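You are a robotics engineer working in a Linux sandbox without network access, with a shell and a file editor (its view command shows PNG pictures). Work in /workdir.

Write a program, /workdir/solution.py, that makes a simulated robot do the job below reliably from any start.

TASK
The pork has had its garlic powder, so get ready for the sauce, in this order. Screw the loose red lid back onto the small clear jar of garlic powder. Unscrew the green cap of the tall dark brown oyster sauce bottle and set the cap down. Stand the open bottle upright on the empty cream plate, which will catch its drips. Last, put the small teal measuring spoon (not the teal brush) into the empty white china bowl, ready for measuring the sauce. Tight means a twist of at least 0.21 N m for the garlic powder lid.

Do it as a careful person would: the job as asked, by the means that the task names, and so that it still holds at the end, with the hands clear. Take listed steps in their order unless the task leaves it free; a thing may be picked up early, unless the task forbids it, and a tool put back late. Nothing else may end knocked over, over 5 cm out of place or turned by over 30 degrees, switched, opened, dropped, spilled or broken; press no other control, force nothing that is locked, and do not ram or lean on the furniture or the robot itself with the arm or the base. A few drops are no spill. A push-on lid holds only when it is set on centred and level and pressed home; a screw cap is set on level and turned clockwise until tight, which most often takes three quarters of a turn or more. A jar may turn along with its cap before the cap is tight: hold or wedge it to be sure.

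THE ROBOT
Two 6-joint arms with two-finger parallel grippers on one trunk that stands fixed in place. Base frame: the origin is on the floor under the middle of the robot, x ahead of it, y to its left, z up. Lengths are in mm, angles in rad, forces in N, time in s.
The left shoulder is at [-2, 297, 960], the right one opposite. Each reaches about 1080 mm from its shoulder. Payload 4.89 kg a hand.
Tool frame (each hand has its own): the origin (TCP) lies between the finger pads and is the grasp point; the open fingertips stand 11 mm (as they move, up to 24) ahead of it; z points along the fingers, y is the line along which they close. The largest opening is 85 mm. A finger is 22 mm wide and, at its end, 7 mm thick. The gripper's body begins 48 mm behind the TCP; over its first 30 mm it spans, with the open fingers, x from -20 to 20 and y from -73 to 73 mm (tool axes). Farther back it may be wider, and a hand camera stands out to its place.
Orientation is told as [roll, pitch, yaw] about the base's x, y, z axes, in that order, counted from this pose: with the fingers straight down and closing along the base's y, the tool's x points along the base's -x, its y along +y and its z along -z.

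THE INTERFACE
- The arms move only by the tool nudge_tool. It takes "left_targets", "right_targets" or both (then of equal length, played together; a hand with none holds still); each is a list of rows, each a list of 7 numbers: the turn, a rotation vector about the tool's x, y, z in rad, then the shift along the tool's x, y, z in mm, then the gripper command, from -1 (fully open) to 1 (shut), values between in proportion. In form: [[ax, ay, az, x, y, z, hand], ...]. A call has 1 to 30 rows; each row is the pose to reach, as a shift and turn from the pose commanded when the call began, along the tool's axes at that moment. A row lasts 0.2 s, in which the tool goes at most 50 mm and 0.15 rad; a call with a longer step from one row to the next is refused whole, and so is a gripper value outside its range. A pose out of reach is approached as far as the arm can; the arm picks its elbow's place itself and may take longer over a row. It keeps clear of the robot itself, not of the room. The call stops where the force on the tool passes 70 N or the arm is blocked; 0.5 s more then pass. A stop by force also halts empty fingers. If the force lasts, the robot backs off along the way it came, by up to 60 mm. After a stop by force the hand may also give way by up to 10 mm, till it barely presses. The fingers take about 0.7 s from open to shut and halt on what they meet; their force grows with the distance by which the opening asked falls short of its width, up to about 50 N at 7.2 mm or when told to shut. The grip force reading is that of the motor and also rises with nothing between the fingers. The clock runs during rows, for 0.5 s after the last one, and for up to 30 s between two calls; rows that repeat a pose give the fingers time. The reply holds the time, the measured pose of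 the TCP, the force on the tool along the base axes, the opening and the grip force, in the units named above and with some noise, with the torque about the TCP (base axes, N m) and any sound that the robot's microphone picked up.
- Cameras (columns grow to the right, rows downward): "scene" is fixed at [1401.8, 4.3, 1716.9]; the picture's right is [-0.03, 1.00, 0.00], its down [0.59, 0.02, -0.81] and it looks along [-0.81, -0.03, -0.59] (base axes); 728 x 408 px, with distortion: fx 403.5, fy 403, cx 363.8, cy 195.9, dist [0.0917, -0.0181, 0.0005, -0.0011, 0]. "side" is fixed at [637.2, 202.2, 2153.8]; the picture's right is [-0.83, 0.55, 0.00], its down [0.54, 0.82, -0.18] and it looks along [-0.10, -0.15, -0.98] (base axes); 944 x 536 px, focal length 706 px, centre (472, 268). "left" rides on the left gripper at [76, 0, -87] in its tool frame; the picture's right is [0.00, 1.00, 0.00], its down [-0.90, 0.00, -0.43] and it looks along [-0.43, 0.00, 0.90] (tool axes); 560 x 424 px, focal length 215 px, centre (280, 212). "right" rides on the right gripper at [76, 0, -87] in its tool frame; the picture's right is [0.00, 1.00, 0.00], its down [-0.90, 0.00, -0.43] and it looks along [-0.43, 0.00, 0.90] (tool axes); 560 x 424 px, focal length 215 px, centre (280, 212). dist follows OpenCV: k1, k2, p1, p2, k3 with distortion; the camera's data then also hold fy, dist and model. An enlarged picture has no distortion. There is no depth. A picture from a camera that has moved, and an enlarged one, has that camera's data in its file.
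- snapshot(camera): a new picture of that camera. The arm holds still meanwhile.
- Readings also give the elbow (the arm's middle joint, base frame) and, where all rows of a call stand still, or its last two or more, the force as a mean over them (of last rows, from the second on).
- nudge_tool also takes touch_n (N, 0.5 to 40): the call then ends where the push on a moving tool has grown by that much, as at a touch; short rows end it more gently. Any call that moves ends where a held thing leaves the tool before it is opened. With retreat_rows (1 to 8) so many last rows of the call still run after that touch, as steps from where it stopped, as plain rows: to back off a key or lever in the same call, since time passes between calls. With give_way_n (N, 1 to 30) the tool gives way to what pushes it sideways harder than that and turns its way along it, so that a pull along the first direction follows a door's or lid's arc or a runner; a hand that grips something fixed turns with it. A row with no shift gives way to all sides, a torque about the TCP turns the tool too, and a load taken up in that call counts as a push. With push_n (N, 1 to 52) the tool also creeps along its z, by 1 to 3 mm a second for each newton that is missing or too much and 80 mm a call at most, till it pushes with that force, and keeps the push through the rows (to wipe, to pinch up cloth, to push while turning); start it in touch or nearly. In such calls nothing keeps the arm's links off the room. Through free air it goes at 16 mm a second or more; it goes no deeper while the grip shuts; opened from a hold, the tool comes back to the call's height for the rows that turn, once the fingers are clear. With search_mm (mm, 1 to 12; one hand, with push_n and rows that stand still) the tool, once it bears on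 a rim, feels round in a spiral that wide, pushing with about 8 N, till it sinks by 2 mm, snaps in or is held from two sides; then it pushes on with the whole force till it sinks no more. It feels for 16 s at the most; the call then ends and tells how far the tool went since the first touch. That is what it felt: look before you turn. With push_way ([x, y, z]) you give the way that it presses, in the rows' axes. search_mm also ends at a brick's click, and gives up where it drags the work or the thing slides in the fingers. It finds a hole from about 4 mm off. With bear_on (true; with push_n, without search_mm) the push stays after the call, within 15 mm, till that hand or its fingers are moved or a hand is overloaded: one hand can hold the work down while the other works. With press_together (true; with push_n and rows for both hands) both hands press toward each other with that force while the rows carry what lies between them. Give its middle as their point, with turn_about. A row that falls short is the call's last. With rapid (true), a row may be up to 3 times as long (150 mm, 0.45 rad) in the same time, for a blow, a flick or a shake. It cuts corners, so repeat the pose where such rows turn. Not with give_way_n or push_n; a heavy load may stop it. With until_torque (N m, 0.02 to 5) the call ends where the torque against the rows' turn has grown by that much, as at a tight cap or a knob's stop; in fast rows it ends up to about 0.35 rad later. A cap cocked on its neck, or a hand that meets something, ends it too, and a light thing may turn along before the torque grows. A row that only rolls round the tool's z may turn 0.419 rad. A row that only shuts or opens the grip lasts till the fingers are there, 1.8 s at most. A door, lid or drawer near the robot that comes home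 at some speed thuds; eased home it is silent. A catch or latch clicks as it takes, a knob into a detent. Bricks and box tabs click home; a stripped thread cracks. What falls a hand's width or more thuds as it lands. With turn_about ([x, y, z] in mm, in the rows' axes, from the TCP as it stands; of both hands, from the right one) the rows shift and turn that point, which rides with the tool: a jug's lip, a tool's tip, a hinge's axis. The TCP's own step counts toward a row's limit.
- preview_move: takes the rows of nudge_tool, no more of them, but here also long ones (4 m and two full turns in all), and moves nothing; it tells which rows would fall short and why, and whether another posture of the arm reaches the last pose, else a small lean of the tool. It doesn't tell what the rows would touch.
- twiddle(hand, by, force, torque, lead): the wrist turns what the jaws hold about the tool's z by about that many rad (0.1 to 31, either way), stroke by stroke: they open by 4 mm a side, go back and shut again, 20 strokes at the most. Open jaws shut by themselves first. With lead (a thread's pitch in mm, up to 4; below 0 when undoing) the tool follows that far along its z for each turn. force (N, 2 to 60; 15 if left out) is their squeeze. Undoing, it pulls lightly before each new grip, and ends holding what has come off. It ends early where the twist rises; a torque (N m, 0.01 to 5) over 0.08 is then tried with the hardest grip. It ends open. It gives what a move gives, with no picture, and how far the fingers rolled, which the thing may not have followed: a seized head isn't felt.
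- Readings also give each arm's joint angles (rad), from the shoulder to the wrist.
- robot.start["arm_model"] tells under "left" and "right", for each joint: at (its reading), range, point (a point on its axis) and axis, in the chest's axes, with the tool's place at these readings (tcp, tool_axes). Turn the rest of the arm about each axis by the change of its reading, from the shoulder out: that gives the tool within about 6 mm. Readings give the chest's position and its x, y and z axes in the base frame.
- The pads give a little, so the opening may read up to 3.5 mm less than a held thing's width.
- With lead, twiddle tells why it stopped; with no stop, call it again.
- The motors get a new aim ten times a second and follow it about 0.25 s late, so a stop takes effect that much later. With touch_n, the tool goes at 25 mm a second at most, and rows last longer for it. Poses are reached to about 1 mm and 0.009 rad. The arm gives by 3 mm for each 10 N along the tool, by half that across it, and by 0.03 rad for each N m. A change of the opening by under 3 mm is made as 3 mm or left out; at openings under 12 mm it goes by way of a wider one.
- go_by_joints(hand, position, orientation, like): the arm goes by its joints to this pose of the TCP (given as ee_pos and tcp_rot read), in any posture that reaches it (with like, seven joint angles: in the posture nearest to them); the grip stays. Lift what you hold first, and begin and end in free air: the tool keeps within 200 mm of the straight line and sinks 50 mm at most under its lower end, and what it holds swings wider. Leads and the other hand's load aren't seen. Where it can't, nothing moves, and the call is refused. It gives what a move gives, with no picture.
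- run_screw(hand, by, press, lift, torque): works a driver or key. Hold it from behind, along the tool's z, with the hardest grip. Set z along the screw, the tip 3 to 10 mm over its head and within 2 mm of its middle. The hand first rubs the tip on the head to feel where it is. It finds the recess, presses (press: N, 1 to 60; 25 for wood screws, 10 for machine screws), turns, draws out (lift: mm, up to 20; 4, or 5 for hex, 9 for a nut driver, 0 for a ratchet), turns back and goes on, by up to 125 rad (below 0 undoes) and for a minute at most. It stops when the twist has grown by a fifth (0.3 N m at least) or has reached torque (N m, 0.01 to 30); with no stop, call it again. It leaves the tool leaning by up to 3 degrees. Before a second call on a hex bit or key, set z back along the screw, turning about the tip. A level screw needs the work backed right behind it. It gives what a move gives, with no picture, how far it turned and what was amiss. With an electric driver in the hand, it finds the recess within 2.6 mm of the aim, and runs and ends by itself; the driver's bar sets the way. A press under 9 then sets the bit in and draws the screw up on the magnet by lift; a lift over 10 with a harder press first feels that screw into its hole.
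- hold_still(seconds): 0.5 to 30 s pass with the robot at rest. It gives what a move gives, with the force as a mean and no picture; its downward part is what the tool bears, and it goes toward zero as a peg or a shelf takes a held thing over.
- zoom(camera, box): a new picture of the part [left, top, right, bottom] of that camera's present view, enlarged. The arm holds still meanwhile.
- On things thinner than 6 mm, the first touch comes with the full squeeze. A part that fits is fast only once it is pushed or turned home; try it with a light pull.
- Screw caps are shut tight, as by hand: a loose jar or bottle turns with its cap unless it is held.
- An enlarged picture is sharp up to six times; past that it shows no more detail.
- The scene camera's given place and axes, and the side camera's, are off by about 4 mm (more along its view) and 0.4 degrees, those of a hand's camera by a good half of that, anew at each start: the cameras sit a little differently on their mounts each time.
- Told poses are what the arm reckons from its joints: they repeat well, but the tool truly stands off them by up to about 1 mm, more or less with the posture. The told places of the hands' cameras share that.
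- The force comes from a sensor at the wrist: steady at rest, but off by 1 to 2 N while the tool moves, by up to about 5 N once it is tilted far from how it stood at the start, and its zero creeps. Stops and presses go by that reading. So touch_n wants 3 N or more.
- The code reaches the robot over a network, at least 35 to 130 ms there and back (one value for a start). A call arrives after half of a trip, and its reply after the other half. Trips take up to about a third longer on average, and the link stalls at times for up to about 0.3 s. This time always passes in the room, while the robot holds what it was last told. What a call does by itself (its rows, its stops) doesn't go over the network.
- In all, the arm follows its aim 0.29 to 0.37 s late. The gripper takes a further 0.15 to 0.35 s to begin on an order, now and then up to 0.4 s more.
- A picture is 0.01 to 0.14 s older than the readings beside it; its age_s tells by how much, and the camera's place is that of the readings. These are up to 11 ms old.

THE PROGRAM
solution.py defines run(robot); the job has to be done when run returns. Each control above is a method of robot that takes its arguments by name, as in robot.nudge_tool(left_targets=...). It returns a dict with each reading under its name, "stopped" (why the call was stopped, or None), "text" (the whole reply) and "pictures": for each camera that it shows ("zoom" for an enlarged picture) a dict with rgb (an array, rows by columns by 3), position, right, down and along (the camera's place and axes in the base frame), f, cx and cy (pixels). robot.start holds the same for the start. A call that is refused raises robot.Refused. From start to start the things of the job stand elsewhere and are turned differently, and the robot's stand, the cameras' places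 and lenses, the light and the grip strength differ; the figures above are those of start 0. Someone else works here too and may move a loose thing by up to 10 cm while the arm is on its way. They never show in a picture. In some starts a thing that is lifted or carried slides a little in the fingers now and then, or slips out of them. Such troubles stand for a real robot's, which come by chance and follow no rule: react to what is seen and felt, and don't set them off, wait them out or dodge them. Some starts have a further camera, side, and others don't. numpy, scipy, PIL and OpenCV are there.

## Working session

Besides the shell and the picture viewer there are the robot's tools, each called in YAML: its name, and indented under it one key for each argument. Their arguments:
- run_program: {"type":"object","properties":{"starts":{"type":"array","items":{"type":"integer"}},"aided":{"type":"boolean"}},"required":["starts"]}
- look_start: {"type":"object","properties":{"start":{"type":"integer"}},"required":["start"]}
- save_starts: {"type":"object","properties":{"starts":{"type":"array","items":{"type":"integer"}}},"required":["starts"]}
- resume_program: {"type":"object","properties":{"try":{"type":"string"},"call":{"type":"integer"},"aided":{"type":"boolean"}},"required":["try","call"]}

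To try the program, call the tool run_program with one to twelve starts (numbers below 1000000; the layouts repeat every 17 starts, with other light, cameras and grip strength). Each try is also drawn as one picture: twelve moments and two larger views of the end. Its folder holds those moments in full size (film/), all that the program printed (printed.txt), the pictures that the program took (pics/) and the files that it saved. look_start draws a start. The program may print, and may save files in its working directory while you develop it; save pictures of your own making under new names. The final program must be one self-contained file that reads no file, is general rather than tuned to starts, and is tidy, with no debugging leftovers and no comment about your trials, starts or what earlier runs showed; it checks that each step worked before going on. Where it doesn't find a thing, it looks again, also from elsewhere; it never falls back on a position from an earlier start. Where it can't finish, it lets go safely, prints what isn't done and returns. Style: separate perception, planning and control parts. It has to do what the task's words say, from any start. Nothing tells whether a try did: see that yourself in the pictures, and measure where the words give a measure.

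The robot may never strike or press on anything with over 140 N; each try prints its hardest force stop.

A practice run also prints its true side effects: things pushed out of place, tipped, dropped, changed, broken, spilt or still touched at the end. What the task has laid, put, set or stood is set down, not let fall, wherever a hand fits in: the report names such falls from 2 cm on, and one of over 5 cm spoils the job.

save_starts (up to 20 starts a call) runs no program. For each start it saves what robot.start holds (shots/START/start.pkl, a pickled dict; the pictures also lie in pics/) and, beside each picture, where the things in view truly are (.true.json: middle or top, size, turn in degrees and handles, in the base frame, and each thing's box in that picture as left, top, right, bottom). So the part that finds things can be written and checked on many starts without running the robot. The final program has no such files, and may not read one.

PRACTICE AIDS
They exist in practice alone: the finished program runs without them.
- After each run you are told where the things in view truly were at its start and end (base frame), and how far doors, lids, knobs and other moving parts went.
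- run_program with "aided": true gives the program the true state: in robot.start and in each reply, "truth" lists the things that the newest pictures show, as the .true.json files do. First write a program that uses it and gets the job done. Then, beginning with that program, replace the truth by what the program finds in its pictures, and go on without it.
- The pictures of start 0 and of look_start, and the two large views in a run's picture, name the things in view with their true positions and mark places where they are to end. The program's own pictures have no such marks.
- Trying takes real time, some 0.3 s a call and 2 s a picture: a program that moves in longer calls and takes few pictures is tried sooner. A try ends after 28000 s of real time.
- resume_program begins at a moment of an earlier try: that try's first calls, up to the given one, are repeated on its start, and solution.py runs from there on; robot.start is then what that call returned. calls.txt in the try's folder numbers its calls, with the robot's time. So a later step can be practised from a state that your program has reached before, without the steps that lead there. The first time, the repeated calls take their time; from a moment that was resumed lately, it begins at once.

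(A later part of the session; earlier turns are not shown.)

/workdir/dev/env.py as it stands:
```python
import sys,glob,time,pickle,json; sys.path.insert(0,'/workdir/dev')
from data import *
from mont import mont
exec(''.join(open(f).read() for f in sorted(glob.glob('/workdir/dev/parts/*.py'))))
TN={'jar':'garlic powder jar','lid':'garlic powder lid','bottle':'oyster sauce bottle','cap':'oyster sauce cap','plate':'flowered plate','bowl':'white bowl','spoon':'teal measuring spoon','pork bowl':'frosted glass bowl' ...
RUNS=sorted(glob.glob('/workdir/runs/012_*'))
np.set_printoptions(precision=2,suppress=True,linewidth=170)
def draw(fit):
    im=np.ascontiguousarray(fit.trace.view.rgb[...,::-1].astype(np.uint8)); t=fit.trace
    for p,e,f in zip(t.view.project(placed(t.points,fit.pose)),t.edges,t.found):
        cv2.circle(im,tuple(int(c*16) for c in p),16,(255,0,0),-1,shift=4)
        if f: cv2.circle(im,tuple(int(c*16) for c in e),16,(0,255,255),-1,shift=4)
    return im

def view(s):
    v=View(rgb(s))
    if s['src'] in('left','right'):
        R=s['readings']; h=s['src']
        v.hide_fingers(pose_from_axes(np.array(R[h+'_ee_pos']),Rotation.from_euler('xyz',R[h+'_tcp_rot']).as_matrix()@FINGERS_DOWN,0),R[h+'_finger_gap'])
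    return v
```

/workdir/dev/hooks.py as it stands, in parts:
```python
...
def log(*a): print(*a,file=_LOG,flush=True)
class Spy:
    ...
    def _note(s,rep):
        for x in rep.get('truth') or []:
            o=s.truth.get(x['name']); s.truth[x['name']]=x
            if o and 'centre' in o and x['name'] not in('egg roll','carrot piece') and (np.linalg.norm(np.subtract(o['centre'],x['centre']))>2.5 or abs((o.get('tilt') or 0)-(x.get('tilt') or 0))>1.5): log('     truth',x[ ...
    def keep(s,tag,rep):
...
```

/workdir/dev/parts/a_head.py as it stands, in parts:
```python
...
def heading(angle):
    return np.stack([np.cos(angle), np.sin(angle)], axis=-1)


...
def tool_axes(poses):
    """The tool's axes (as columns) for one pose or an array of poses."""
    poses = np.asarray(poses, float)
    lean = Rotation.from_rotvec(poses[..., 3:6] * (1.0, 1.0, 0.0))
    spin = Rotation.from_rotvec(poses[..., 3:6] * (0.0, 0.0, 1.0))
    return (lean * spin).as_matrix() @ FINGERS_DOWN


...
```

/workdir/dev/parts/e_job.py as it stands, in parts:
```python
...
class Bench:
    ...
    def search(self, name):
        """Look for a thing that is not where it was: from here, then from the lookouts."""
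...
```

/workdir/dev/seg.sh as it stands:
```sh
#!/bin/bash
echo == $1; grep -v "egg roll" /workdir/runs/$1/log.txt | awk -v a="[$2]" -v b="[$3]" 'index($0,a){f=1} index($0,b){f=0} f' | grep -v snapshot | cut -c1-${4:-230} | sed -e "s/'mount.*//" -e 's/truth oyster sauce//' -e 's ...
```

```bash
cd /workdir; dev/seg.sh 022_start85 140 170 260; dev/seg.sh 022_start92 88 112 260
```

```text
== 022_start85
## watch {'bottle': [743.0, 233.0], 'jar': [484.0, -64.0], 'plate': [749.0, 231.0], 'bowl': [823.0, 14.0], 'pork bowl': [623.0, -328.0], 'cap': [661.0, -6.0]}
  [141] zoom right watch 
## locate (([ 855.34, -282.58,  914.  ,    0.  ,    0.  ,    0.05]), ([ 854., -282.,  917.]), ([ 537., -107.]))
## spoon_grasp (([ 867.33, -282.03,  939.  ,    0.  ,    0.  ,   -2.8 ]), (0.3), 18.720256930051733)
  [142] t238.0 r n1 p[854.6 -273.9 1110.1] r[-0.002 -0.248 0.021] F[0.2 0.5 0.3] T[-0.04 0.02 -0.02] g26.0/0.0   
  [143] t243.0 r n21 p[868.3 -278.9 1018.6] r[0.005 0.009 -2.663] F[-0.2 0.3 0.2] T[-0.03 -0.05 0.0] g26.0/0.0   
  [144] t243.9 r n1 p[868.7 -280.2 1014.2] r[0.003 -0.002 -2.785] F[-0.2 -0.4 0.6] T[0.07 -0.02 0.0] g26.0/0.1   
  [145] zoom right spoon_grasp 
  [146] t245.2 r n2 p[868.5 -280.1 969.4] r[0.003 -0.004 -2.784] F[0.0 -0.2 0.5] T[0.05 0.0 -0.01] g26.0/0.0   
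     truth teal measuring spoon [854.0, -282.0, 917.0] -> [854.0, -282.0, 918.0] {'yaw': 2.0, 'tilt': 8}
  [147] t248.2 r n14 p[868.3 -280.2 942.5] r[0.003 -0.005 -2.784] F[-0.4 -0.3 1.6] T[-0.01 -0.04 -0.01] g26.0/0.7 {'touch_n': 4.0} row 12 : touch 
  [148] t249.2 r n1 p[868.3 -280.2 942.6] r[0.003 -0.005 -2.784] F[0.1 0.2 1.0] T[-0.03 -0.02 0.0] g26.0/0.3   
     truth teal measuring spoon [854.0, -282.0, 918.0] -> [854.0, -287.0, 917.0] {'yaw': 4.0, 'tilt': 5}
  [149] t250.7 r n1 p[868.3 -280.3 945.6] r[0.003 -0.005 -2.784] F[-0.6 0.0 7.1] T[0.0 0.04 -0.01] g0.0/40.2   
!! SETBACK the fingers missed the spoon
  [150] t252.5 r n1 p[868.3 -280.2 945.7] r[0.003 -0.005 -2.784] F[0.0 -0.2 -0.1] T[0.05 -0.01 -0.01] g18.0/0.1   
  [151] t254.0 r n4 p[868.5 -280.2 991.8] r[0.003 -0.005 -2.784] F[-0.1 -0.1 -0.2] T[0.03 -0.02 -0.01] g18.0/0.1   
  [152] t256.0 r n1 p[868.4 -280.2 991.8] r[0.003 -0.005 -2.784] F[-0.1 -0.1 0.2] T[0.03 -0.03 -0.03] g85.2/0.1   
  [156] t262.0 r n21 p[892.6 -283.3 1104.5] r[0.03 -0.232 -0.119] F[0.5 0.4 0.0] T[-0.03 0.07 -0.02] g85.2/0.1   
  [157] t263.0 r n1 p[893.8 -283.8 1109.5] r[-0.003 -0.246 0.005] F[0.3 0.3 -0.1] T[-0.01 0.01 -0.02] g85.2/0.0   
## watch {'bottle': [743.0, 233.0], 'jar': [484.0, -64.0], 'plate': [749.0, 231.0], 'bowl': [823.0, 14.0], 'pork bowl': [623.0, -328.0], 'cap': [661.0, -6.0], 'brush': [537.0, -107.0]}
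  [161] zoom right watch 
## locate (([ 853.66, -286.79,  914.  ,    0.  ,    0.  ,    0.07]), ([ 854., -287.,  917.]), ([ 477., -497.]))
## spoon_grasp (([ 865.64, -285.99,  939.  ,    0.  ,    0.  ,   -2.77]), (0.3), 16.644670118697434)
  [162] t268.3 r n1 p[893.8 -283.7 1109.6] r[-0.004 -0.246 0.007] F[0.7 0.5 0.2] T[-0.04 0.09 -0.02] g25.6/0.1   
  [163] t273.5 r n22 p[867.3 -283.6 1013.8] r[-0.002 -0.007 -2.766] F[0.1 -0.1 0.8] T[0.03 0.02 0.0] g25.6/0.1   
  [164] zoom right spoon_grasp 
  [165] t274.9 r n2 p[866.8 -284.0 969.2] r[-0.002 -0.007 -2.763] F[0.1 -0.4 0.8] T[0.08 0.01 0.0] g25.6/0.1   
     truth teal measuring spoon [854.0, -287.0, 917.0] -> [854.0, -287.0, 918.0] {'yaw': 4.0, 'tilt': 7}
  [166] t277.8 r n14 p[866.8 -283.9 942.7] r[0.0 -0.007 -2.763] F[0.4 0.3 1.7] T[-0.06 0.05 0.0] g25.6/0.3 {'touch_n': 4.0} row 12 : touch 
  [167] t278.7 r n1 p[866.8 -283.9 942.8] r[-0.002 -0.007 -2.763] F[0.1 0.2 1.1] T[-0.02 -0.01 0.0] g25.6/0.0   
     truth teal measuring spoon [854.0, -287.0, 918.0] -> [854.0, -290.0, 917.0] {'yaw': 2.0, 'tilt': 5}
  [168] t280.3 r n1 p[866.7 -283.5 945.7] r[-0.002 -0.007 -2.763] F[-0.9 0.9 6.4] T[0.01 0.04 -0.01] g0.0/39.7   
!! SETBACK the fingers missed the spoon
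  [169] t282.0 r n1 p[866.6 -283.5 945.8] r[-0.002 -0.007 -2.763] F[0.0 -0.5 0.4] T[0.09 -0.01 0.0] g18.0/0.0   
== 022_start92
  [88] t154.3 r n22 p[709.9 -57.9 958.6] r[0.009 0.0 0.328] F[-0.8 -0.2 0.6] T[0.02 -0.12 0.02] g40.9/53.7   
      cap [710.0, -58.0, 946.0] -> [710.0, -58.0, 925.0] {'yaw': 28.0, 'tilt': 0}
  [89] t156.9 r n13 p[709.8 -57.5 937.6] r[0.009 0.0 0.328] F[-1.0 -0.2 2.0] T[-0.03 -0.07 0.01] g40.9/53.7 {'touch_n': 4.0} row 10 : touch 
      cap [710.0, -58.0, 925.0] -> [710.0, -57.0, 921.0] {'yaw': 27.0, 'tilt': 0}
  [90] t158.3 r n1 p[709.1 -57.6 937.5] r[0.009 0.0 0.328] F[-0.5 -0.1 0.6] T[0.0 -0.08 0.02] g59.7/0.0   
  [91] t159.6 r n3 p[709.5 -58.0 987.5] r[0.009 0.0 0.328] F[-0.8 -0.4 0.1] T[0.06 -0.12 -0.01] g59.7/0.1   
## set_down [709.73 -57.41]
  [92] t161.0 r n1 p[709.7 -57.9 987.2] r[0.009 0.0 0.328] F[-0.7 -0.3 -0.2] T[0.04 -0.11 -0.01] g85.1/0.1   
  [93] zoom right measure cap
## measure ('cap', None, 'sup', 0.58, 'truth', ([710., -57., 921.]), 
!! SETBACK the cap is no longer where it was
  [94] t162.6 r n1 p[709.5 -58.0 987.8] r[0.009 0.002 0.328] F[-0.7 -0.5 0.2] T[0.07 -0.11 -0.01] g64.4/0.0   
  [95] t165.7 r n12 p[709.2 -56.6 1029.9] r[0.005 -0.004 1.533] F[-0.5 0.0 0.5] T[0.01 -0.09 0.0] g64.4/0.1   
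  [96] zoom right measure cap
## measure ('cap', ([710.42, -56.75, 914.  ,   0.  ,   0.  ,   0.  ]), 'sup', 0.96, 'truth', ([710., -57., 921.]), 
  [97] t169.2 r n12 p[709.7 -55.8 983.0] r[0.003 0.002 0.231] F[-0.3 -0.3 1.0] T[0.06 -0.06 0.02] g64.4/0.1   
  [98] zoom right measure cap
## measure ('cap', ([710.26, -57.11, 914.  ,   0.  ,   0.  ,   0.  ]), 'sup', 0.73, 'truth', ([710., -57., 921.]), 
  [99] t172.5 r n12 p[709.6 -55.8 938.1] r[0.003 0.002 0.231] F[-0.2 -0.5 0.8] T[0.06 -0.05 0.02] g64.4/0.1 {'touch_n': 5.0}  
  [100] t174.7 r n1 p[709.4 -55.9 937.8] r[0.003 0.002 0.231] F[-0.5 0.1 1.1] T[0.01 -0.08 0.03] g41.2/54.5   
      cap [709.0, -56.0, 921.0] -> [710.0, -57.0, 943.0] {'yaw': 27.0, 'tilt': 0}
  [101] t175.9 r n2 p[709.4 -56.0 959.7] r[0.003 0.002 0.231] F[-0.6 -0.1 -0.3] T[0.01 -0.1 0.0] g41.2/54.4   
      cap [710.0, -57.0, 943.0] -> [709.0, -57.0, 946.0] {'yaw': 33.0, 'tilt': 0}
  [103] t177.1 r n1 p[708.7 -57.0 962.6] r[0.004 0.002 0.325] F[-0.5 -0.2 0.0] T[0.04 -0.08 -0.01] g41.2/54.4   
      cap [709.0, -57.0, 946.0] -> [709.0, -57.0, 921.0] {'yaw': 33.0, 'tilt': 0}
  [104] t180.0 r n13 p[708.4 -56.5 937.9] r[0.004 0.002 0.325] F[-0.6 0.1 1.8] T[-0.02 -0.09 0.02] g41.2/55.1 {'touch_n': 4.0} row 11 : touch 
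  [105] t181.3 r n1 p[708.6 -56.5 937.7] r[0.004 0.002 0.325] F[-0.6 -0.3 1.0] T[0.04 -0.09 0.03] g60.0/0.0   
  [106] t182.7 r n3 p[708.8 -56.7 987.6] r[0.004 0.002 0.325] F[-1.0 -0.6 -0.4] T[0.07 -0.16 -0.01] g60.0/0.1   
## set_down [709.36 -57.6 ]
  [107] t184.2 r n1 p[709.1 -56.7 987.4] r[0.004 0.002 0.325] F[-0.9 -0.4 -0.3] T[0.05 -0.15 0.0] g84.7/0.0   
  [108] zoom right measure cap
## measure ('cap', None, 'sup', 0.53, 'truth', ([709., -57., 921.]), 
!! SETBACK the cap is no longer where it was
  [109] t185.8 r n1 p[708.9 -56.8 987.8] r[0.004 0.003 0.325] F[-0.8 0.1 -0.2] T[-0.01 -0.12 0.01] g64.0/0.0   
  [110] t189.8 r n16 p[709.0 -56.9 1030.1] r[-0.005 0.004 -1.473] F[-0.5 -0.4 0.4] T[0.03 -0.09 0.02] g64.0/0.0   
  [111] zoom right measure cap
## measure ('cap', None, 'sup', 0.54, 'truth', ([709., -57., 921.]), 
```

```bash
cd /workdir/dev; cat t_shot.py; ls ../runs/022_start92/pics | head -5; python3 t_shot.py 022_start92:93,96,108,111 022_start85:141,145
```

```text
from env import *
# usage: run call[,call..]
ims=[]
for a in sys.argv[1:]:
    r,calls=a.split(':'); S=load(glob.glob(f'/workdir/runs/{r}*')[0])
    for c in calls.split(','):
        ims+=[rgb(s)['rgb'][...,::-1] for s in S if s['call']==int(c)]
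mont(ims,'../view/m.png',min(len(ims),3),460)
000_left.json
000_left.png
000_right.json
000_right.png
000_scene.json
```

View /workdir/view/m.png

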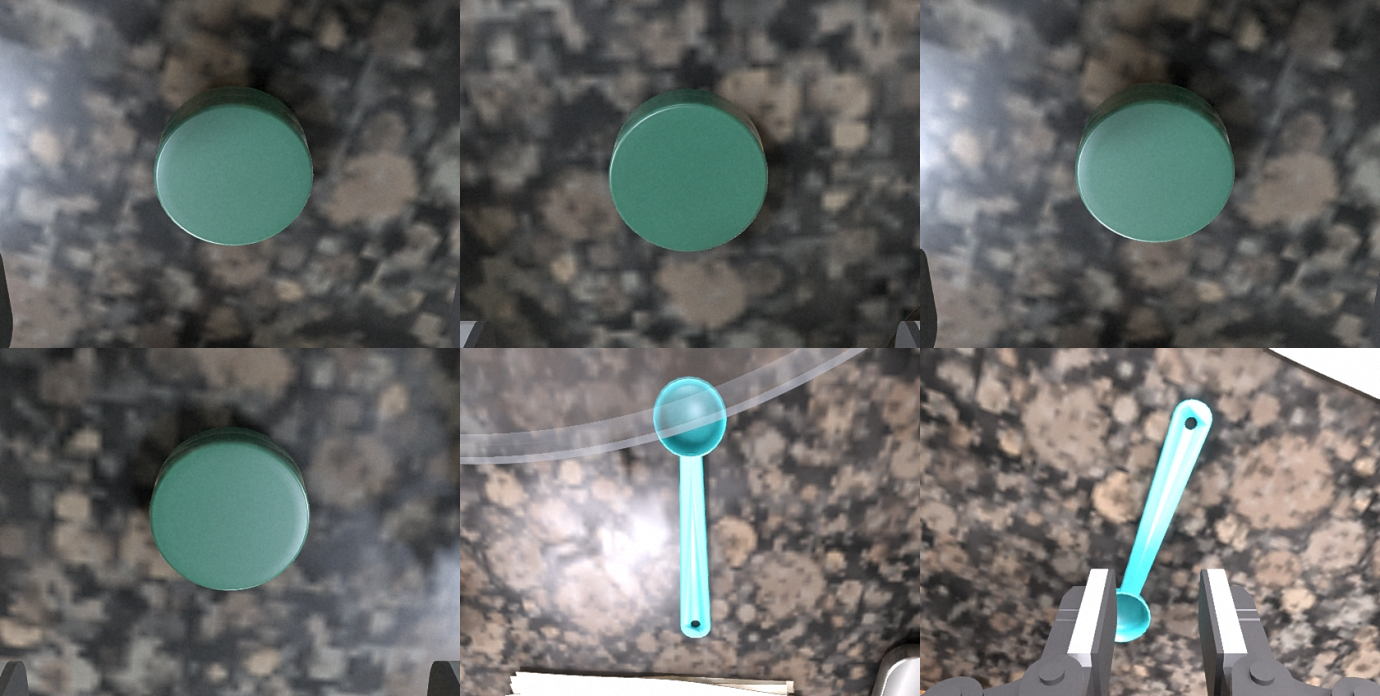

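```bash
cd /workdir; cat dev/t_spg.py; head -c 1500 runs/022_start85/calls.txt; grep -n "^ *14[2-4]" runs/022_start85/calls.txt | cut -c1-600; grep -n "\[143\]" runs/022_start85/log.txt; dev/seg.sh 022_start85 125 143 300 | grep " r n"; cat dev/dev_run.py
```

```text
import glob,re,sys
for f in sorted(sum([glob.glob(f'/workdir/runs/{r}_*/log.txt') for r in sys.argv[1:]],[])):
    L=open(f).read().split('\n')
    for i,l in enumerate(L):
        if l.startswith('## spoon_grasp'):
            g=[float(x) for x in re.findall(r'-?\d+\.?\d*',l.split('spoon_grasp')[1])]
            for j in range(i,i+10):
                if "'touch_n': 4.0" in L[j]:
                    def ex(s):
                        p=re.search(r'p\[(.*?)\]',s).group(1).split(); F=re.search(r'F\[(.*?)\]',s).group(1); gg=re.search(r'g([\d.]+)/',s).group(1); return p[2],F,gg
                    rest=[x for x in L[j+1:j+5] if ' r n' in x]
                    print(f.split('/')[3],'z',g[2],'lean',g[3:5],'yaw',g[5],'askew',g[6],'| touch',ex(L[j])[0],'d',round(float(ex(L[j])[0])-g[2],1),'| grip',ex(rest[0]),ex(rest[1])[2], 'camside' , L[j].split('r[')[1].split(']')[0])
                    break
1 0.1 s snapshot
2 2.1 s nudge_tool
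3 4.1 s nudge_tool
4 4.2 s snapshot
5 4.3 s snapshot
6 4.5 s snapshot
7 10.5 s nudge_tool
8 10.6 s zoom
9 15.6 s nudge_tool
10 16.9 s nudge_tool
11 17.1 s zoom
12 21.9 s nudge_tool
13 22.9 s nudge_tool
14 23.0 s zoom
15 23.3 s snapshot
16 23.4 s snapshot
17 23.5 s snapshot
18 25.8 s nudge_tool
19 25.9 s zoom
20 27.2 s nudge_tool
21 27.3 s zoom
22 30.5 s nudge_tool
23 32.7 s nudge_tool
24 33.9 s nudge_tool
25 39.3 s nudge_tool
26 40.4 s nudge_tool
27 40.5 s zoom
28 41.0 s zoom
29 43.0 s nudge_tool
30 43.1 s zoom
31 44.3 s nudge_tool
32 45.9 s nudge_tool
33 47.8 s nudge_tool
34 49.0 s nudge_tool
35 49.9 s nudge_tool
36 54.7 s nudge_tool
37 55.8 s nudge_tool
38 57.4 s nudge_tool
39 60.9 s nudge_tool
40 63.2 s nudge_tool
41 64.3 s nudge_tool
42 69.8 s nudge_tool
43 71.1 s nudge_tool
44 72.5 s nudge_tool
45 76.0 s nudge_tool
46 78.2 s nudge_tool
47 79.4 s nudge_tool
48 81.6 s nudge_tool
49 82.5 s nudge_tool
50 83.9 s nudge_tool
51 84.8 s nudge_tool
52 87.0 s nudge_tool
53 88.6 s nudge_tool
54 90.1 s nudge_tool
55 92.7 s nudge_tool
56 93.6 s nudge_tool
57 95.0 s nudge_tool
58 96.3 s nudge_tool
59 97.3 s nudge_tool
60 97.4 s zoom
61 98.8 s nudge_tool
62 98.9 s snapshot
63 99.0 s snapshot
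64 99.2 s snapshot
65 103.6 s nudge_tool
66 103.7 s zoom
67 106.8 s nudge_tool
68 106.9 s zoom
69 112.1 s nudge_tool
70 114.3 s nudge_tool
71 115.3 s nudge_tool
72 115.4 s zoom
73 118.5 s nudge_tool
74 119.8 s nudge_tool
75 122.4 s nudge_tool
76 124.3 s nudge_tool142:142 238.0 s nudge_tool
143:143 243.0 s nudge_tool
144:144 243.9 s nudge_tool
236:  [143] t243.0 r n21 p[868.3 -278.9 1018.6] r[0.005 0.009 -2.663] F[-0.2 0.3 0.2] T[-0.03 -0.05 0.0] g26.0/0.0   
  [137] t232.5 r n13 p[855.3 -273.8 1110.2] r[-0.001 -0.248 0.023] F[0.2 0.6 0.7] T[-0.06 0.03 -0.03] g85.2/0.2   
  [142] t238.0 r n1 p[854.6 -273.9 1110.1] r[-0.002 -0.248 0.021] F[0.2 0.5 0.3] T[-0.04 0.02 -0.02] g26.0/0.0   

_run=run
def run(robot):
    import traceback
    spy=Spy(robot); G=globals()
    def tr(name):
        t=spy.truth.get(TN.get(name,'')); return None if t is None else np.array(t['centre'])
    def wrap(cls,meth,show):
        f=getattr(cls,meth) if cls else G[meth]
        def g(*a,**k):
            spy.tag=meth+' '+' '.join(x for x in a if isinstance(x,str))
            r=f(*a,**k)
            try: log('##',meth,str(show(a,r)).replace('array','').replace('np.float64',''))
            except Exception as e: log('## show failed',meth,e)
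            return r
        if cls: setattr(cls,meth,g)
        else: G[meth]=g
    np.set_printoptions(precision=2,suppress=True,linewidth=200)
    last={}
    _fit=Fit.__init__
    def fit(s,*a,**k): _fit(s,*a,**k); last['sup']=round(float(s.support),2)
    Fit.__init__=fit
    wrap(Sight,'measure',lambda a,r:(a[1],r,'sup',last['sup'],'truth',tr(a[1]),'mount',a[0].mount[:3]))
    wrap(Sight,'held_lid',lambda a,r:r and (r.foot,r.axes[:,2]*57.3,'sup',last['sup'],'lid',r.thing(a[0].link.pose('right'))[:3],tr('lid')))
    wrap(Sight,'watch',lambda a,r:{k:v.round().tolist() for k,v in a[0].places.items() if v is not None})
    wrap(Bench,'survey',lambda a,r:{k:(v-tr(k)[:2]).round().tolist() if tr(k) is not None else v for k,v in a[0].places.items()})
    wrap(Bench,'search',lambda a,r:(a[1],a[0].places[a[1]],tr(a[1])))
    wrap(Bench,'set_down',lambda a,r:r)
    wrap(JarClosing,'contact_side',lambda a,r:r)
    wrap(JarClosing,'turn',lambda a,r:(r,round(np.degrees(a[0].turned))))
    wrap(JarClosing,'wring',lambda a,r:(r,round(np.degrees(a[0].turned))))
    wrap(SpoonPlacing,'locate',lambda a,r:(r,tr('spoon'),a[0].bench.places.get('brush')))
    wrap(Planner,'spoon_grasp',lambda a,r:(r[1],r[2],a[0].path_clearance(r[:2],26)))
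    wrap(Planner,'spoon_release',lambda a,r:(r[1],a[0].path_clearance(r,26)))
    wrap(None,'find_band',lambda a,r:(r,tr('bottle')))
    wrap(None,'teal_area',lambda a,r:r)
    _init=Setback.__init__
    def init(s,*a): print(f'!! [{spy.n}]',*a); log('!! SETBACK',*a); _init(s,*a)
    Setback.__init__=init
    try: _run(spy)
    except Exception: print(traceback.format_exc()); log(traceback.format_exc())
    print('calls',spy.n,'t',spy.last['t'])
```

```bash
cd /workdir; grep -h "measure ('cap'" runs/019*/log.txt runs/02[012]*/log.txt | grep -o "'sup', [0-9.]*" | cut -d' ' -f2 | sort -n | tr '\n' ' '; for n in lid jar bottle plate bowl; do echo; echo $n;  grep -h "measure ('$n'" runs/019*/log.txt runs/02[012]*/log.txt | grep -o "'sup', [0-9.]*" | cut -d' ' -f2 | sort -n | head -40 | tr '\n' ' '; done
```

```text
0.53 0.54 0.58 0.68 0.68 0.68 0.68 0.69 0.69 0.69 0.69 0.69 0.69 0.69 0.69 0.69 0.7 0.7 0.72 0.72 0.72 0.72 0.73 0.73 0.73 0.74 0.74 0.75 0.75 0.77 0.77 0.77 0.78 0.79 0.8 0.8 0.83 0.83 0.84 0.85 0.85 0.86 0.86 0.89 0.89 0.9 0.91 0.91 0.91 0.93 0.96 0.98 0.98 0.99 1.0 1.01 1.01 
lid
0.0 0.0 0.0 0.73 0.77 0.88 0.89 0.9 0.9 0.9 0.91 0.91 0.91 0.93 0.93 0.93 0.93 0.93 0.93 0.93 0.93 0.93 0.93 0.93 0.94 0.94 0.94 0.94 0.94 0.94 0.94 0.94 0.94 0.94 0.94 0.94 0.94 0.94 0.95 0.95 
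jar
0.02 0.02 0.04 0.05 0.11 0.12 0.15 0.7 0.77 0.78 0.78 0.8 0.81 0.83 0.84 0.86 0.86 0.86 0.88 0.88 0.9 0.9 0.9 0.9 0.93 0.93 0.93 0.93 0.93 0.94 0.94 0.95 0.96 0.98 0.98 0.99 0.99 0.99 0.99 0.99 
bottle
0.0 0.91 0.91 0.93 0.93 0.93 0.93 0.93 0.94 0.94 0.94 0.94 0.94 0.94 0.94 0.94 0.94 0.94 0.94 0.94 0.94 0.94 0.95 0.95 0.95 0.95 0.95 0.95 0.95 0.95 0.95 0.95 0.95 0.95 0.96 0.96 0.96 0.96 0.96 0.96 
plate
0.0 0.0 0.0 0.01 0.02 0.02 0.04 0.07 0.1 0.17 0.19 0.2 0.2 0.2 0.2 0.2 0.21 0.21 0.21 0.22 0.23 0.25 0.25 0.25 0.26 0.3 0.33 0.33 0.33 0.36 0.37 0.41 0.42 0.43 0.46 0.47 0.51 0.56 0.57 0.63 
bowl
0.02 0.65 0.65 0.67 0.71 0.73 0.75 0.75 0.75 0.76 0.78 0.78 0.81 0.83 0.83 0.83 0.83 0.84 0.84 0.84 0.86 0.86 0.86 0.87 0.87 0.89 0.89 0.89 0.89 0.9 0.9 0.9 0.95 0.95 0.95 0.97 0.97 0.98 0.98 0.98 
```

```bash
cd /workdir/dev; cat > t_spe.py <<'EOF'
import glob,re,sys
import numpy as np
sys.path.insert(0,'.')
exec(open('parts/a_head.py').read())
for f in sorted(sum([glob.glob(f'/workdir/runs/{r}_*/log.txt') for r in sys.argv[1:]],[])):
    L=open(f).read().split('\n')
    loc=None
    for i,l in enumerate(L):
        if l.startswith('## locate'): loc=[float(x) for x in re.findall(r'-?\d+\.?\d*',l.split('locate')[1])]
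        if l.startswith('## spoon_grasp'):
            g=np.array([float(x) for x in re.findall(r'-?\d+\.?\d*',l.split('spoon_grasp')[1])])
            for j in range(i,min(i+12,len(L))):
                if "'touch_n': 4.0" in L[j]:
                    p=np.array(re.search(r'p\[(.*?)\]',L[j]).group(1).split(),float)
                    e=(p-g[:3])@tool_axes(g[:6])
                    lat=None
                    if len(loc)>=9 and abs(loc[8]-917)<5: lat=round(float((np.array(loc[:2])-loc[6:8])@heading(loc[5]+np.pi/2)),1)
                    gaps=[re.search(r'g([\d.]+)/',x).group(1) for x in L[j+1:j+6] if ' r n' in x][:2]
                    print(f.split('/')[3],'lean',g[3:5],'askew',g[6],'err tool',e.round(1),'cam lat',lat,gaps)
                    break
EOF
python3 t_spe.py 019 020 021 022
```

```text
019_start100 lean [ 0. -0.] askew 0.0 err tool [ 0.1 -0.   1.3] cam lat None ['13.5', '13.5']
019_start101 lean [-0.59  0.15] askew -0.15 err tool [ 0.2 -1.8 -7. ] cam lat None ['15.9', '15.9']
019_start102 lean [0. 0.] askew 0.3 err tool [-2.7  0.3  1.6] cam lat None ['14.4', '14.4']
019_start103 lean [0.31 0.16] askew 0.0 err tool [ 0.   0.3 -5.2] cam lat None ['12.3', '12.3']
019_start104 lean [-0.  0.] askew 0.0 err tool [0.3 0.3 1.1] cam lat None ['13.0', '13.0']
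019_start105 lean [-0.  0.] askew 0.0 err tool [-0.7 -0.2  1.7] cam lat None ['12.3', '12.3']
019_start106 lean [-0.02  0.16] askew 0.0 err tool [-1.  -0.1 -1.6] cam lat None ['12.6', '12.6']
019_start107 lean [0.09 0.12] askew 0.0 err tool [ 0.5 -0.1 -0.9] cam lat None ['11.6', '11.6']
019_start108 lean [-0.59  0.12] askew -0.15 err tool [  2.1   0.2 -17.2] cam lat None ['3.6', '22.0']
019_start108 lean [-0.63  0.14] askew -0.3 err tool [  2.    0.5 -15.7] cam lat None ['4.3', '3.6']
019_start109 lean [ 0.01 -0.08] askew 0.0 err tool [-1.2 -1.2 -0.2] cam lat None ['12.7', '12.7']
019_start110 lean [-0.56  0.24] askew -0.15 err tool [  2.3  -0.  -13.4] cam lat None ['12.4', '12.4']
019_start111 lean [-0.45 -0.05] askew 0.0 err tool [ 0.5 -0.5 -3.1] cam lat None ['11.9', '11.9']
```

```bash
cd /workdir/dev; grep -c . ../runs/022_start85/log.txt; grep -n -A14 "## spoon_grasp" ../runs/022_start85/log.txt | head -30 | cut -c1-160; python3 t_spe.py 022
```

```text
703
226:## spoon_grasp (([ 867.33, -282.03,  939.  ,    0.  ,    0.  ,   -2.8 ]), (0.3), 18.720256930051733)
227-     truth egg roll wrapper [1045.0, -306.0, 918.0] -> [1041.0, -309.0, 919.0] {}
228-     truth egg roll wrapper [1041.0, -309.0, 919.0] -> [1041.0, -305.0, 916.0] {}
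229-     truth egg roll wrapper [1041.0, -305.0, 916.0] -> [1043.0, -311.0, 917.0] {}
230-     truth egg roll wrapper [1043.0, -311.0, 917.0] -> [1045.0, -306.0, 918.0] {}
231-  [142] t238.0 r n1 p[854.6 -273.9 1110.1] r[-0.002 -0.248 0.021] F[0.2 0.5 0.3] T[-0.04 0.02 -0.02] g26.0/0.0   
232-     truth egg roll wrapper [1045.0, -306.0, 918.0] -> [1041.0, -309.0, 919.0] {}
233-     truth egg roll wrapper [1041.0, -309.0, 919.0] -> [1041.0, -305.0, 916.0] {}
234-     truth egg roll wrapper [1041.0, -305.0, 916.0] -> [1043.0, -311.0, 917.0] {}
235-     truth egg roll wrapper [1043.0, -311.0, 917.0] -> [1045.0, -306.0, 918.0] {}
236-  [143] t243.0 r n21 p[868.3 -278.9 1018.6] r[0.005 0.009 -2.663] F[-0.2 0.3 0.2] T[-0.03 -0.05 0.0] g26.0/0.0   
237-     truth egg roll wrapper [1045.0, -306.0, 918.0] -> [1041.0, -309.0, 919.0] {}
238-     truth egg roll wrapper [1041.0, -309.0, 919.0] -> [1041.0, -305.0, 916.0] {}
239-     truth egg roll wrapper [1041.0, -305.0, 916.0] -> [1043.0, -311.0, 917.0] {}
240-     truth egg roll wrapper [1043.0, -311.0, 917.0] -> [1045.0, -306.0, 918.0] {}
--
332:## spoon_grasp (([ 865.64, -285.99,  939.  ,    0.  ,    0.  ,   -2.77]), (0.3), 16.644670118697434)
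333-     truth egg roll wrapper [1045.0, -306.0, 918.0] -> [1041.0, -309.0, 919.0] {}
334-     truth egg roll wrapper [1041.0, -309.0, 919.0] -> [1041.0, -305.0, 916.0] {}
335-     truth egg roll wrapper [1041.0, -305.0, 916.0] -> [1043.0, -311.0, 917.0] {}
336-     truth egg roll wrapper [1043.0, -311.0, 917.0] -> [1045.0, -306.0, 918.0] {}
337-  [162] t268.3 r n1 p[893.8 -283.7 1109.6] r[-0.004 -0.246 0.007] F[0.7 0.5 0.2] T[-0.04 0.09 -0.02] g25.6/0.1   
338-     truth egg roll wrapper [1045.0, -306.0, 918.0] -> [1041.0, -309.0, 919.0] {}
339-     truth egg roll wrapper [1041.0, -309.0, 919.0] -> [1041.0, -305.0, 916.0] {}
340-     truth egg roll wrapper [1041.0, -305.0, 916.0] -> [1043.0, -311.0, 917.0] {}
341-     truth egg roll wrapper [1043.0, -311.0, 917.0] -> [1045.0, -306.0, 918.0] {}
342-  [163] t273.5 r n22 p[867.3 -283.6 1013.8] r[-0.002 -0.007 -2.766] F[0.1 -0.1 0.8] T[0.03 0.02 0.0] g25.6/0.1   
343-     truth egg roll wrapper [1045.0, -306.0, 918.0] -> [1041.0, -309.0, 919.0] {}
344-     truth egg roll wrapper [1041.0, -309.0, 919.0] -> [1041.0, -305.0, 916.0] {}
345-     truth egg roll wrapper [1041.0, -305.0, 916.0] -> [1043.0, -311.0, 917.0] {}
```

```bash
cd /workdir/dev; sed -i "s/L=open(f).read().split('\\\\n')/L=[x for x in open(f).read().split('\\\\n') if 'egg roll' not in x]/" t_spe.py; sed -i "s/if x\['name'\] not in('egg roll','carrot piece')//" hooks.py; sed -i "s/x\['name'\] not in('egg roll','carrot piece')/not x['name'].startswith(('egg roll','carrot piece'))/" hooks.py; python3 t_spe.py 020 021 022
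```

```text
020_start51 lean [0. 0.] askew -0.3 err tool [ 1.5 -1.6 -0.2] cam lat -0.9 ['14.1', '14.1']
020_start52 lean [0.31 0.16] askew 0.0 err tool [ 0.8  0.9 -6. ] cam lat -0.6 ['12.4', '12.4']
020_start53 lean [-0.  0.] askew 0.0 err tool [-0.7 -1.4  1. ] cam lat 1.0 ['12.3', '12.3']
020_start54 lean [-0.  0.] askew 0.0 err tool [-0.5  0.1  1. ] cam lat -0.6 ['12.9', '12.9']
020_start55 lean [-0.02  0.16] askew 0.0 err tool [ 0.6 -1.1 -1.4] cam lat -1.6 ['11.8', '11.8']
020_start56 lean [0.09 0.12] askew 0.0 err tool [ 0.1 -1.2 -1.3] cam lat 0.0 ['12.2', '12.2']
020_start58 lean [ 0.01 -0.08] askew 0.0 err tool [-0.7 -1.6 -0.5] cam lat 1.5 ['12.4', '12.4']
020_start60 lean [-0.45 -0.05] askew 0.0 err tool [ 0.3 -2.9 -3.8] cam lat 0.4 ['12.3', '12.3']
020_start62 lean [0. 0.] askew 0.0 err tool [-1.1  1.2  1. ] cam lat -0.5 ['14.8', '14.8']
020_start62 lean [ 0. -0.] askew 0.0 err tool [ 0.3 -2.   0.8] cam lat 1.7 ['12.8', '12.8']
020_start64 lean [-0.02 -0.16] askew 0.0 err tool [ 4.4  2.4 -1.9] cam lat -0.4 ['12.3', '12.3']
020_start66 lean [ 0. -0.] askew 0.0 err tool [0.  1.9 1.3] cam lat 0.8 ['13.6', '13.6']
021_start68 lean [0. 0.] askew 0.3 err tool [-0.2 -2.3  1. ] cam lat -1.8 ['14.4', '14.4']
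021_start69 lean [0.31 0.16] askew 0.0 err tool [ 0.2 -0.9 -6.7] cam lat -0.5 ['0.0', '18.1']
021_start69 lean [0.33 0.29] askew 0.0 err tool [ 0.1 -0.1 -8.1] cam lat -0.3 ['3.5', '3.5']
021_start71 lean [-0.  0.] askew 0.0 err tool [ 0.5 -0.6  0.1] cam lat 1.0 ['12.9', '12.9']
021_start72 lean [0.15 0.02] askew 0.0 err tool [ 1.4  1.8 -0.5] cam lat -0.1 ['15.5', '15.5']
021_start73 lean [0.09 0.12] askew 0.0 err tool [-0.8  0.4 -0.5] cam lat -0.2 ['11.9', '11.9']
021_start74 lean [-0.59  0.12] askew -0.15 err tool [  0.1  -0.6 -20.7] cam lat 1.9 ['3.1', '2.8']
021_start75 lean [ 0.01 -0.08] askew 0.0 err tool [ 0.1 -1.1 -0.2] cam lat 0.6 ['12.3', '12.3']
021_start76 lean [-0.55  0.25] askew -0.15 err tool [-0.1 -1.4 -6.6] cam lat 1.4 ['11.5', '11.5']
021_start77 lean [-0.3  -0.03] askew 0.0 err tool [-0.5  2.2 -2. ] cam lat 0.1 ['12.5', '12.5']
021_start78 lean [-0.41  0.19] askew 0.0 err tool [-0.6 -1.6 -5. ] cam lat -1.0 ['12.0', '12.0']
021_start80 lean [-0.64  0.1 ] askew 0.0 err tool [ 2.   2.2 -8.8] cam lat 0.3 ['11.3', '11.3']
022_start85 lean [0. 0.] askew 0.3 err tool [ 1.5 -1.4 -3.5] cam lat -0.6 ['26.0', '0.0']
022_start85 lean [0. 0.] askew 0.3 err tool [ 1.8 -1.5 -3.7] cam lat 0.2 ['25.6', '0.0']
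022_start85 lean [0. 0.] askew 0.3 err tool [ 1.2 -1.2 -3.7] cam lat 0.3 ['26.4', '0.0']
022_start85 lean [0. 0.] askew 0.3 err tool [ 1.8 -1.1 -3.5] cam lat 0.2 ['26.4', '0.0']
022_start85 lean [0. 0.] askew 0.3 err tool [ 1.8 -1.6  2.1] cam lat -0.4 ['26.0', '14.8']
022_start86 lean [0.31 0.31] askew 0.0 err tool [ 0.7 -0.  -7.7] cam lat 0.1 ['26.1', '12.3']
022_start88 lean [-0.  0.] askew 0.0 err tool [0.5 0.6 0.7] cam lat -0.2 ['25.9', '12.9']
022_start89 lean [-0.02  0.16] askew 0.0 err tool [ 3.7  2.3 -1.8] cam lat 0.3 ['25.5', '11.9']
022_start90 lean [0.09 0.12] askew 0.0 err tool [ 1.2 -3.8 -0.6] cam lat -0.2 ['25.5', '12.5']
022_start91 lean [-0.59  0.13] askew -0.15 err tool [ 1.1 -2.4 -6.9] cam lat 1.0 ['26.5', '11.2']
022_start92 lean [ 0.01 -0.08] askew 0.0 err tool [ 0.4 -0.3 -1.1] cam lat -0.2 ['26.4', '11.6']
022_start93 lean [-0.55  0.24] askew -0.15 err tool [-0.  -1.5 -5.6] cam lat 1.6 ['25.9', '11.5']
022_start94 lean [-0.45 -0.05] askew 0.0 err tool [-0.2  0.6 -4.6] cam lat 1.3 ['25.5', '12.5']
022_start95 lean [-0.41  0.19] askew 0.0 err tool [-1.2 -0.9 -4.1] cam lat -0.7 ['26.0', '12.0']
022_start97 lean [-0.64  0.1 ] askew 0.0 err tool [ 2.1  1.  -9.2] cam lat 1.2 ['25.5', '11.3']
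```

```bash
cd /workdir; cut -c1-420 runs/023_start87/log.txt | grep -v "egg roll"; dev/seg.sh 022_start88 36 58 260
```

```text
  [1] t55.5 r n1 p[517.2 -116.0 1024.8] r[-0.004 -0.002 0.84] F[-2.0 -2.0 19.7] T[0.08 0.16 0.0] g63.1/55.9   
  [2] t57.3 r n1 p[517.2 -116.0 1024.8] r[-0.004 0.0 0.84] F[0.6 -0.6 0.4] T[0.08 0.09 0.01] g77.7/0.0   
  [3] t59.6 r n8 p[517.1 -116.0 1026.5] r[0.003 0.0 1.838] F[0.6 -0.3 -0.1] T[0.03 0.08 -0.01] g77.7/0.0   
  [4] t61.8 r n1 p[517.2 -116.0 1026.9] r[0.003 0.0 1.838] F[0.6 -0.3 0.1] T[0.03 0.09 -0.02] g63.6/57.5   
  [5] t63.0 r n2 p[517.2 -115.9 1026.8] r[0.003 0.0 1.838] F[-2.2 -1.9 22.2] T[-0.07 0.3 -0.02] g63.6/57.9   
  [6] t64.7 r n5 p[517.4 -115.8 1026.4] r[0.003 0.0 1.342] F[-2.1 -1.7 21.8] T[-0.11 0.35 0.03] g63.6/57.7 {'until_torque': 0.15}  
truth {'name': 'garlic powder jar', 'centre': [517.0, -116.0, 970.0], 'size': [66.0, 66.0, 112.0], 'yaw': -85.0, 'tilt': 0, 'foot_top_z': [914.0, 1026.0]} {'name': 'garlic powder lid', 'centre': [517.0, -116.0, 1024.0], 'size': [64.0, 64.0, 16.0], 'yaw': 70.0, 'tilt': 0, 'foot_top_z': [1016.0, 1032.0]}
  [7] t66.4 r n5 p[517.5 -115.7 1026.2] r[0.003 -0.002 0.844] F[-2.3 -1.8 19.7] T[-0.07 0.33 0.05] g63.6/57.6 {'until_torque': 0.15}  
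truth {'name': 'garlic powder jar', 'centre': [517.0, -116.0, 970.0], 'size': [66.0, 66.0, 112.0], 'yaw': -85.0, 'tilt': 0, 'foot_top_z': [914.0, 1026.0]} {'name': 'garlic powder lid', 'centre': [517.0, -116.0, 1023.0], 'size': [64.0, 64.0, 16.0], 'yaw': 41.0, 'tilt': 0, 'foot_top_z': [1015.0, 1032.0]}
  [8] t68.2 r n5 p[517.6 -115.7 1025.9] r[0.005 -0.002 0.347] F[-0.3 -1.6 19.5] T[-0.05 0.1 0.04] g63.6/57.8 {'until_torque': 0.15}  
truth {'name': 'garlic powder jar', 'centre': [517.0, -116.0, 970.0], 'size': [66.0, 66.0, 112.0], 'yaw': -85.0, 'tilt': 0, 'foot_top_z': [914.0, 1026.0]} {'name': 'garlic powder lid', 'centre': [517.0, -116.0, 1023.0], 'size': [64.0, 64.0, 16.0], 'yaw': 13.0, 'tilt': 0, 'foot_top_z': [1015.0, 1031.0]}
  [9] t69.9 r n5 p[517.7 -115.6 1025.7] r[0.007 -0.004 -0.078] F[0.6 0.1 1.5] T[-0.04 0.14 -0.02] g63.6/57.6 {'until_torque': 0.15} row 5 (right hand): the torque grew by the amount asked 
truth {'name': 'garlic powder jar', 'centre': [517.0, -116.0, 970.0], 'size': [66.0, 66.0, 112.0], 'yaw': -84.0, 'tilt': 0, 'foot_top_z': [914.0, 1026.0]} {'name': 'garlic powder lid', 'centre': [517.0, -116.0, 1023.0], 'size': [64.0, 64.0, 16.0], 'yaw': -12.0, 'tilt': 0, 'foot_top_z': [1015.0, 1031.0]}
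back
  [10] t71.7 r n5 p[517.7 -115.6 1025.8] r[0.002 -0.004 0.428] F[0.9 0.5 -0.4] T[0.01 0.05 -0.01] g63.6/56.7   
truth -55.0 17.0
  [11] t73.4 r n5 p[517.8 -115.3 1025.9] r[0.0 0.0 0.927] F[1.2 -0.3 -0.2] T[0.05 0.09 -0.01] g63.6/57.4   
truth -26.0 46.0
  [12] t75.2 r n5 p[517.8 -115.8 1025.7] r[0.003 -0.002 1.431] F[0.7 0.3 0.2] T[-0.05 0.16 -0.02] g63.6/57.1   
truth 3.0 75.0
  [13] t76.9 r n5 p[517.8 -115.8 1025.7] r[0.003 0.0 1.929] F[0.7 -0.1 0.0] T[0.0 0.09 -0.01] g63.6/56.9   
truth 31.0 103.0
  [14] t78.7 r n5 p[517.8 -115.9 1025.7] r[0.003 0.0 2.426] F[0.8 -0.1 -0.1] T[0.01 0.09 -0.03] g63.6/57.1   
truth 60.0 132.0
     truth garlic powder jar [518.0, -116.0, 970.0] -> [518.0, -116.0, 979.0] {'yaw': 60.0, 'tilt': 0}
     truth garlic powder lid [518.0, -116.0, 1023.0] -> [518.0, -116.0, 1032.0] {'yaw': 132.0, 'tilt': 0}
  [15] t79.8 r n2 p[517.9 -115.9 1034.9] r[0.003 0.0 2.426] F[1.0 -0.1 -1.2] T[0.01 0.14 -0.01] g63.6/57.8   
     truth garlic powder jar [518.0, -116.0, 979.0] -> [518.0, -116.0, 1000.0] {'yaw': 60.0, 'tilt': 0}
     truth garlic powder lid [518.0, -116.0, 1032.0] -> [518.0, -116.0, 1053.0] {'yaw': 132.0, 'tilt': 0}
  [16] t81.3 r n4 p[517.5 -116.2 1055.3] r[0.003 0.0 2.426] F[0.7 0.0 -2.0] T[0.0 0.06 -0.01] g63.6/58.0   
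  [17] snapshot scene 
== 022_start88
  [36] t50.0 r n4 p[495.0 -71.9 1051.2] r[0.003 0.002 2.238] F[-0.5 0.3 0.3] T[-0.04 -0.07 0.0] g63.3/54.3   
      lid [496.0, -73.0, 1040.0] -> [496.0, -72.0, 1034.0] {'yaw': -155.0, 'tilt': 0}
  [37] t51.3 r n6 p[495.7 -71.6 1045.3] r[0.003 0.002 2.238] F[-0.4 -0.2 1.5] T[0.05 -0.04 0.01] g63.3/54.8 {'touch_n': 4.0} row 4 : touch 
      lid [496.0, -72.0, 1034.0] -> [496.0, -72.0, 1031.0] {'yaw': -155.0, 'tilt': 0}
  [38] t52.9 r n4 p[495.0 -71.2 1042.2] r[0.003 0.002 2.238] F[0.2 0.3 -0.1] T[0.01 0.0 0.01] g63.3/54.1   
      lid [496.0, -72.0, 1031.0] -> [495.0, -72.0, 1024.0] {'yaw': -155.0, 'tilt': 0}
  [39] t54.2 r n3 p[494.7 -71.5 1035.7] r[0.003 0.002 2.238] F[-0.4 0.5 1.6] T[-0.08 -0.02 0.01] g63.3/54.5 {'touch_n': 4.0} row 3 : touch 
  [40] t55.3 r n2 p[494.4 -71.4 1035.4] r[0.0 0.005 2.238] F[-2.7 -1.5 19.7] T[-0.07 0.07 0.01] g63.3/54.9   
  [41] t56.3 r n1 p[494.5 -71.3 1035.4] r[0.0 0.005 2.238] F[-3.5 -1.6 21.8] T[-0.18 0.13 0.0] g63.3/55.1   
  [42] t62.4 r n27 p[495.7 -71.2 1034.0] r[-0.004 -0.005 -0.366] F[-0.4 -5.8 19.2] T[-0.2 0.18 0.05] g63.3/55.2 {'until_torque': 0.15}  
## turn (False, 149)
  [43] t63.5 r n2 p[494.6 -70.3 1035.4] r[0.0 0.0 -0.368] F[0.2 -0.1 -1.2] T[0.01 0.02 -0.01] g63.3/54.0   
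  [44] t64.8 r n1 p[494.6 -70.3 1035.5] r[0.0 0.0 -0.368] F[-0.2 -0.4 0.3] T[0.05 -0.03 0.01] g76.6/0.0   
  [45] t69.4 r n19 p[494.5 -70.9 1035.4] r[-0.002 -0.005 2.234] F[0.2 0.1 0.2] T[-0.03 0.04 0.0] g76.6/0.1   
  [46] t71.6 r n1 p[494.5 -70.7 1035.7] r[0.0 -0.002 2.234] F[-0.2 0.0 0.0] T[0.0 -0.02 0.0] g63.7/57.5   
  [47] t72.7 r n2 p[494.6 -70.8 1035.5] r[-0.002 -0.004 2.234] F[-2.8 -1.9 19.8] T[-0.01 0.13 0.01] g63.7/58.4   
      jar [494.0, -70.0, 970.0] -> [497.0, -69.0, 970.0] {'yaw': -172.0, 'tilt': 0}
      lid [494.0, -70.0, 1022.0] -> [497.0, -69.0, 1021.0] {'yaw': -50.0, 'tilt': 0}
  [48] t77.5 r n27 p[494.9 -69.1 1034.4] r[-0.002 -0.007 0.368] F[0.1 -0.3 1.4] T[-0.11 -0.07 -0.03] g63.7/58.2 {'until_torque': 0.15} row 21 : the torque grew by the amount asked 
## turn (True, 256)
  [49] t78.4 r n1 p[495.4 -71.2 1035.1] r[0.002 0.0 0.37] F[0.0 0.5 0.0] T[-0.09 0.0 0.0] g63.7/57.8   
  [50] t79.6 r n1 p[495.4 -71.2 1035.1] r[0.002 0.0 0.37] F[0.3 0.2 0.6] T[-0.05 0.05 0.01] g77.3/0.0   
  [51] t80.5 r n1 p[495.4 -71.2 1035.1] r[0.002 0.002 0.37] F[0.1 0.3 0.2] T[-0.04 0.01 0.01] g77.3/0.0   
  [52] t82.7 r n1 p[495.4 -71.1 1035.3] r[0.0 0.002 0.37] F[-0.1 0.7 0.5] T[-0.09 0.01 0.01] g63.7/57.2   
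  [53] t84.2 r n4 p[495.4 -71.1 1035.3] r[0.0 0.002 0.37] F[-0.2 0.7 0.5] T[-0.09 -0.02 0.0] g63.7/57.4   
  [54] t85.7 r n4 p[495.5 -70.8 1035.1] r[-0.002 -0.004 0.37] F[-4.9 -2.7 39.8] T[-0.27 0.25 0.0] g63.7/57.8   
  [55] t89.2 r n18 p[496.7 -70.3 1035.1] r[-0.002 -0.002 0.166] F[-1.2 -0.4 2.5] T[-0.05 0.06 0.0] g63.7/57.5 {'until_torque': 0.33} row 7 : the torque grew by the amount asked 
## turn (True, 267)
## wring (True, 267)
  [56] t90.1 r n1 p[494.8 -70.3 1035.0] r[0.0 -0.005 0.167] F[0.0 0.4 -0.5] T[-0.08 -0.08 -0.01] g63.7/57.6   
  [57] t91.4 r n1 p[494.7 -70.3 1035.0] r[-0.002 -0.005 0.167] F[-0.3 0.4 -0.1] T[-0.06 -0.05 -0.01] g77.3/0.0   
```

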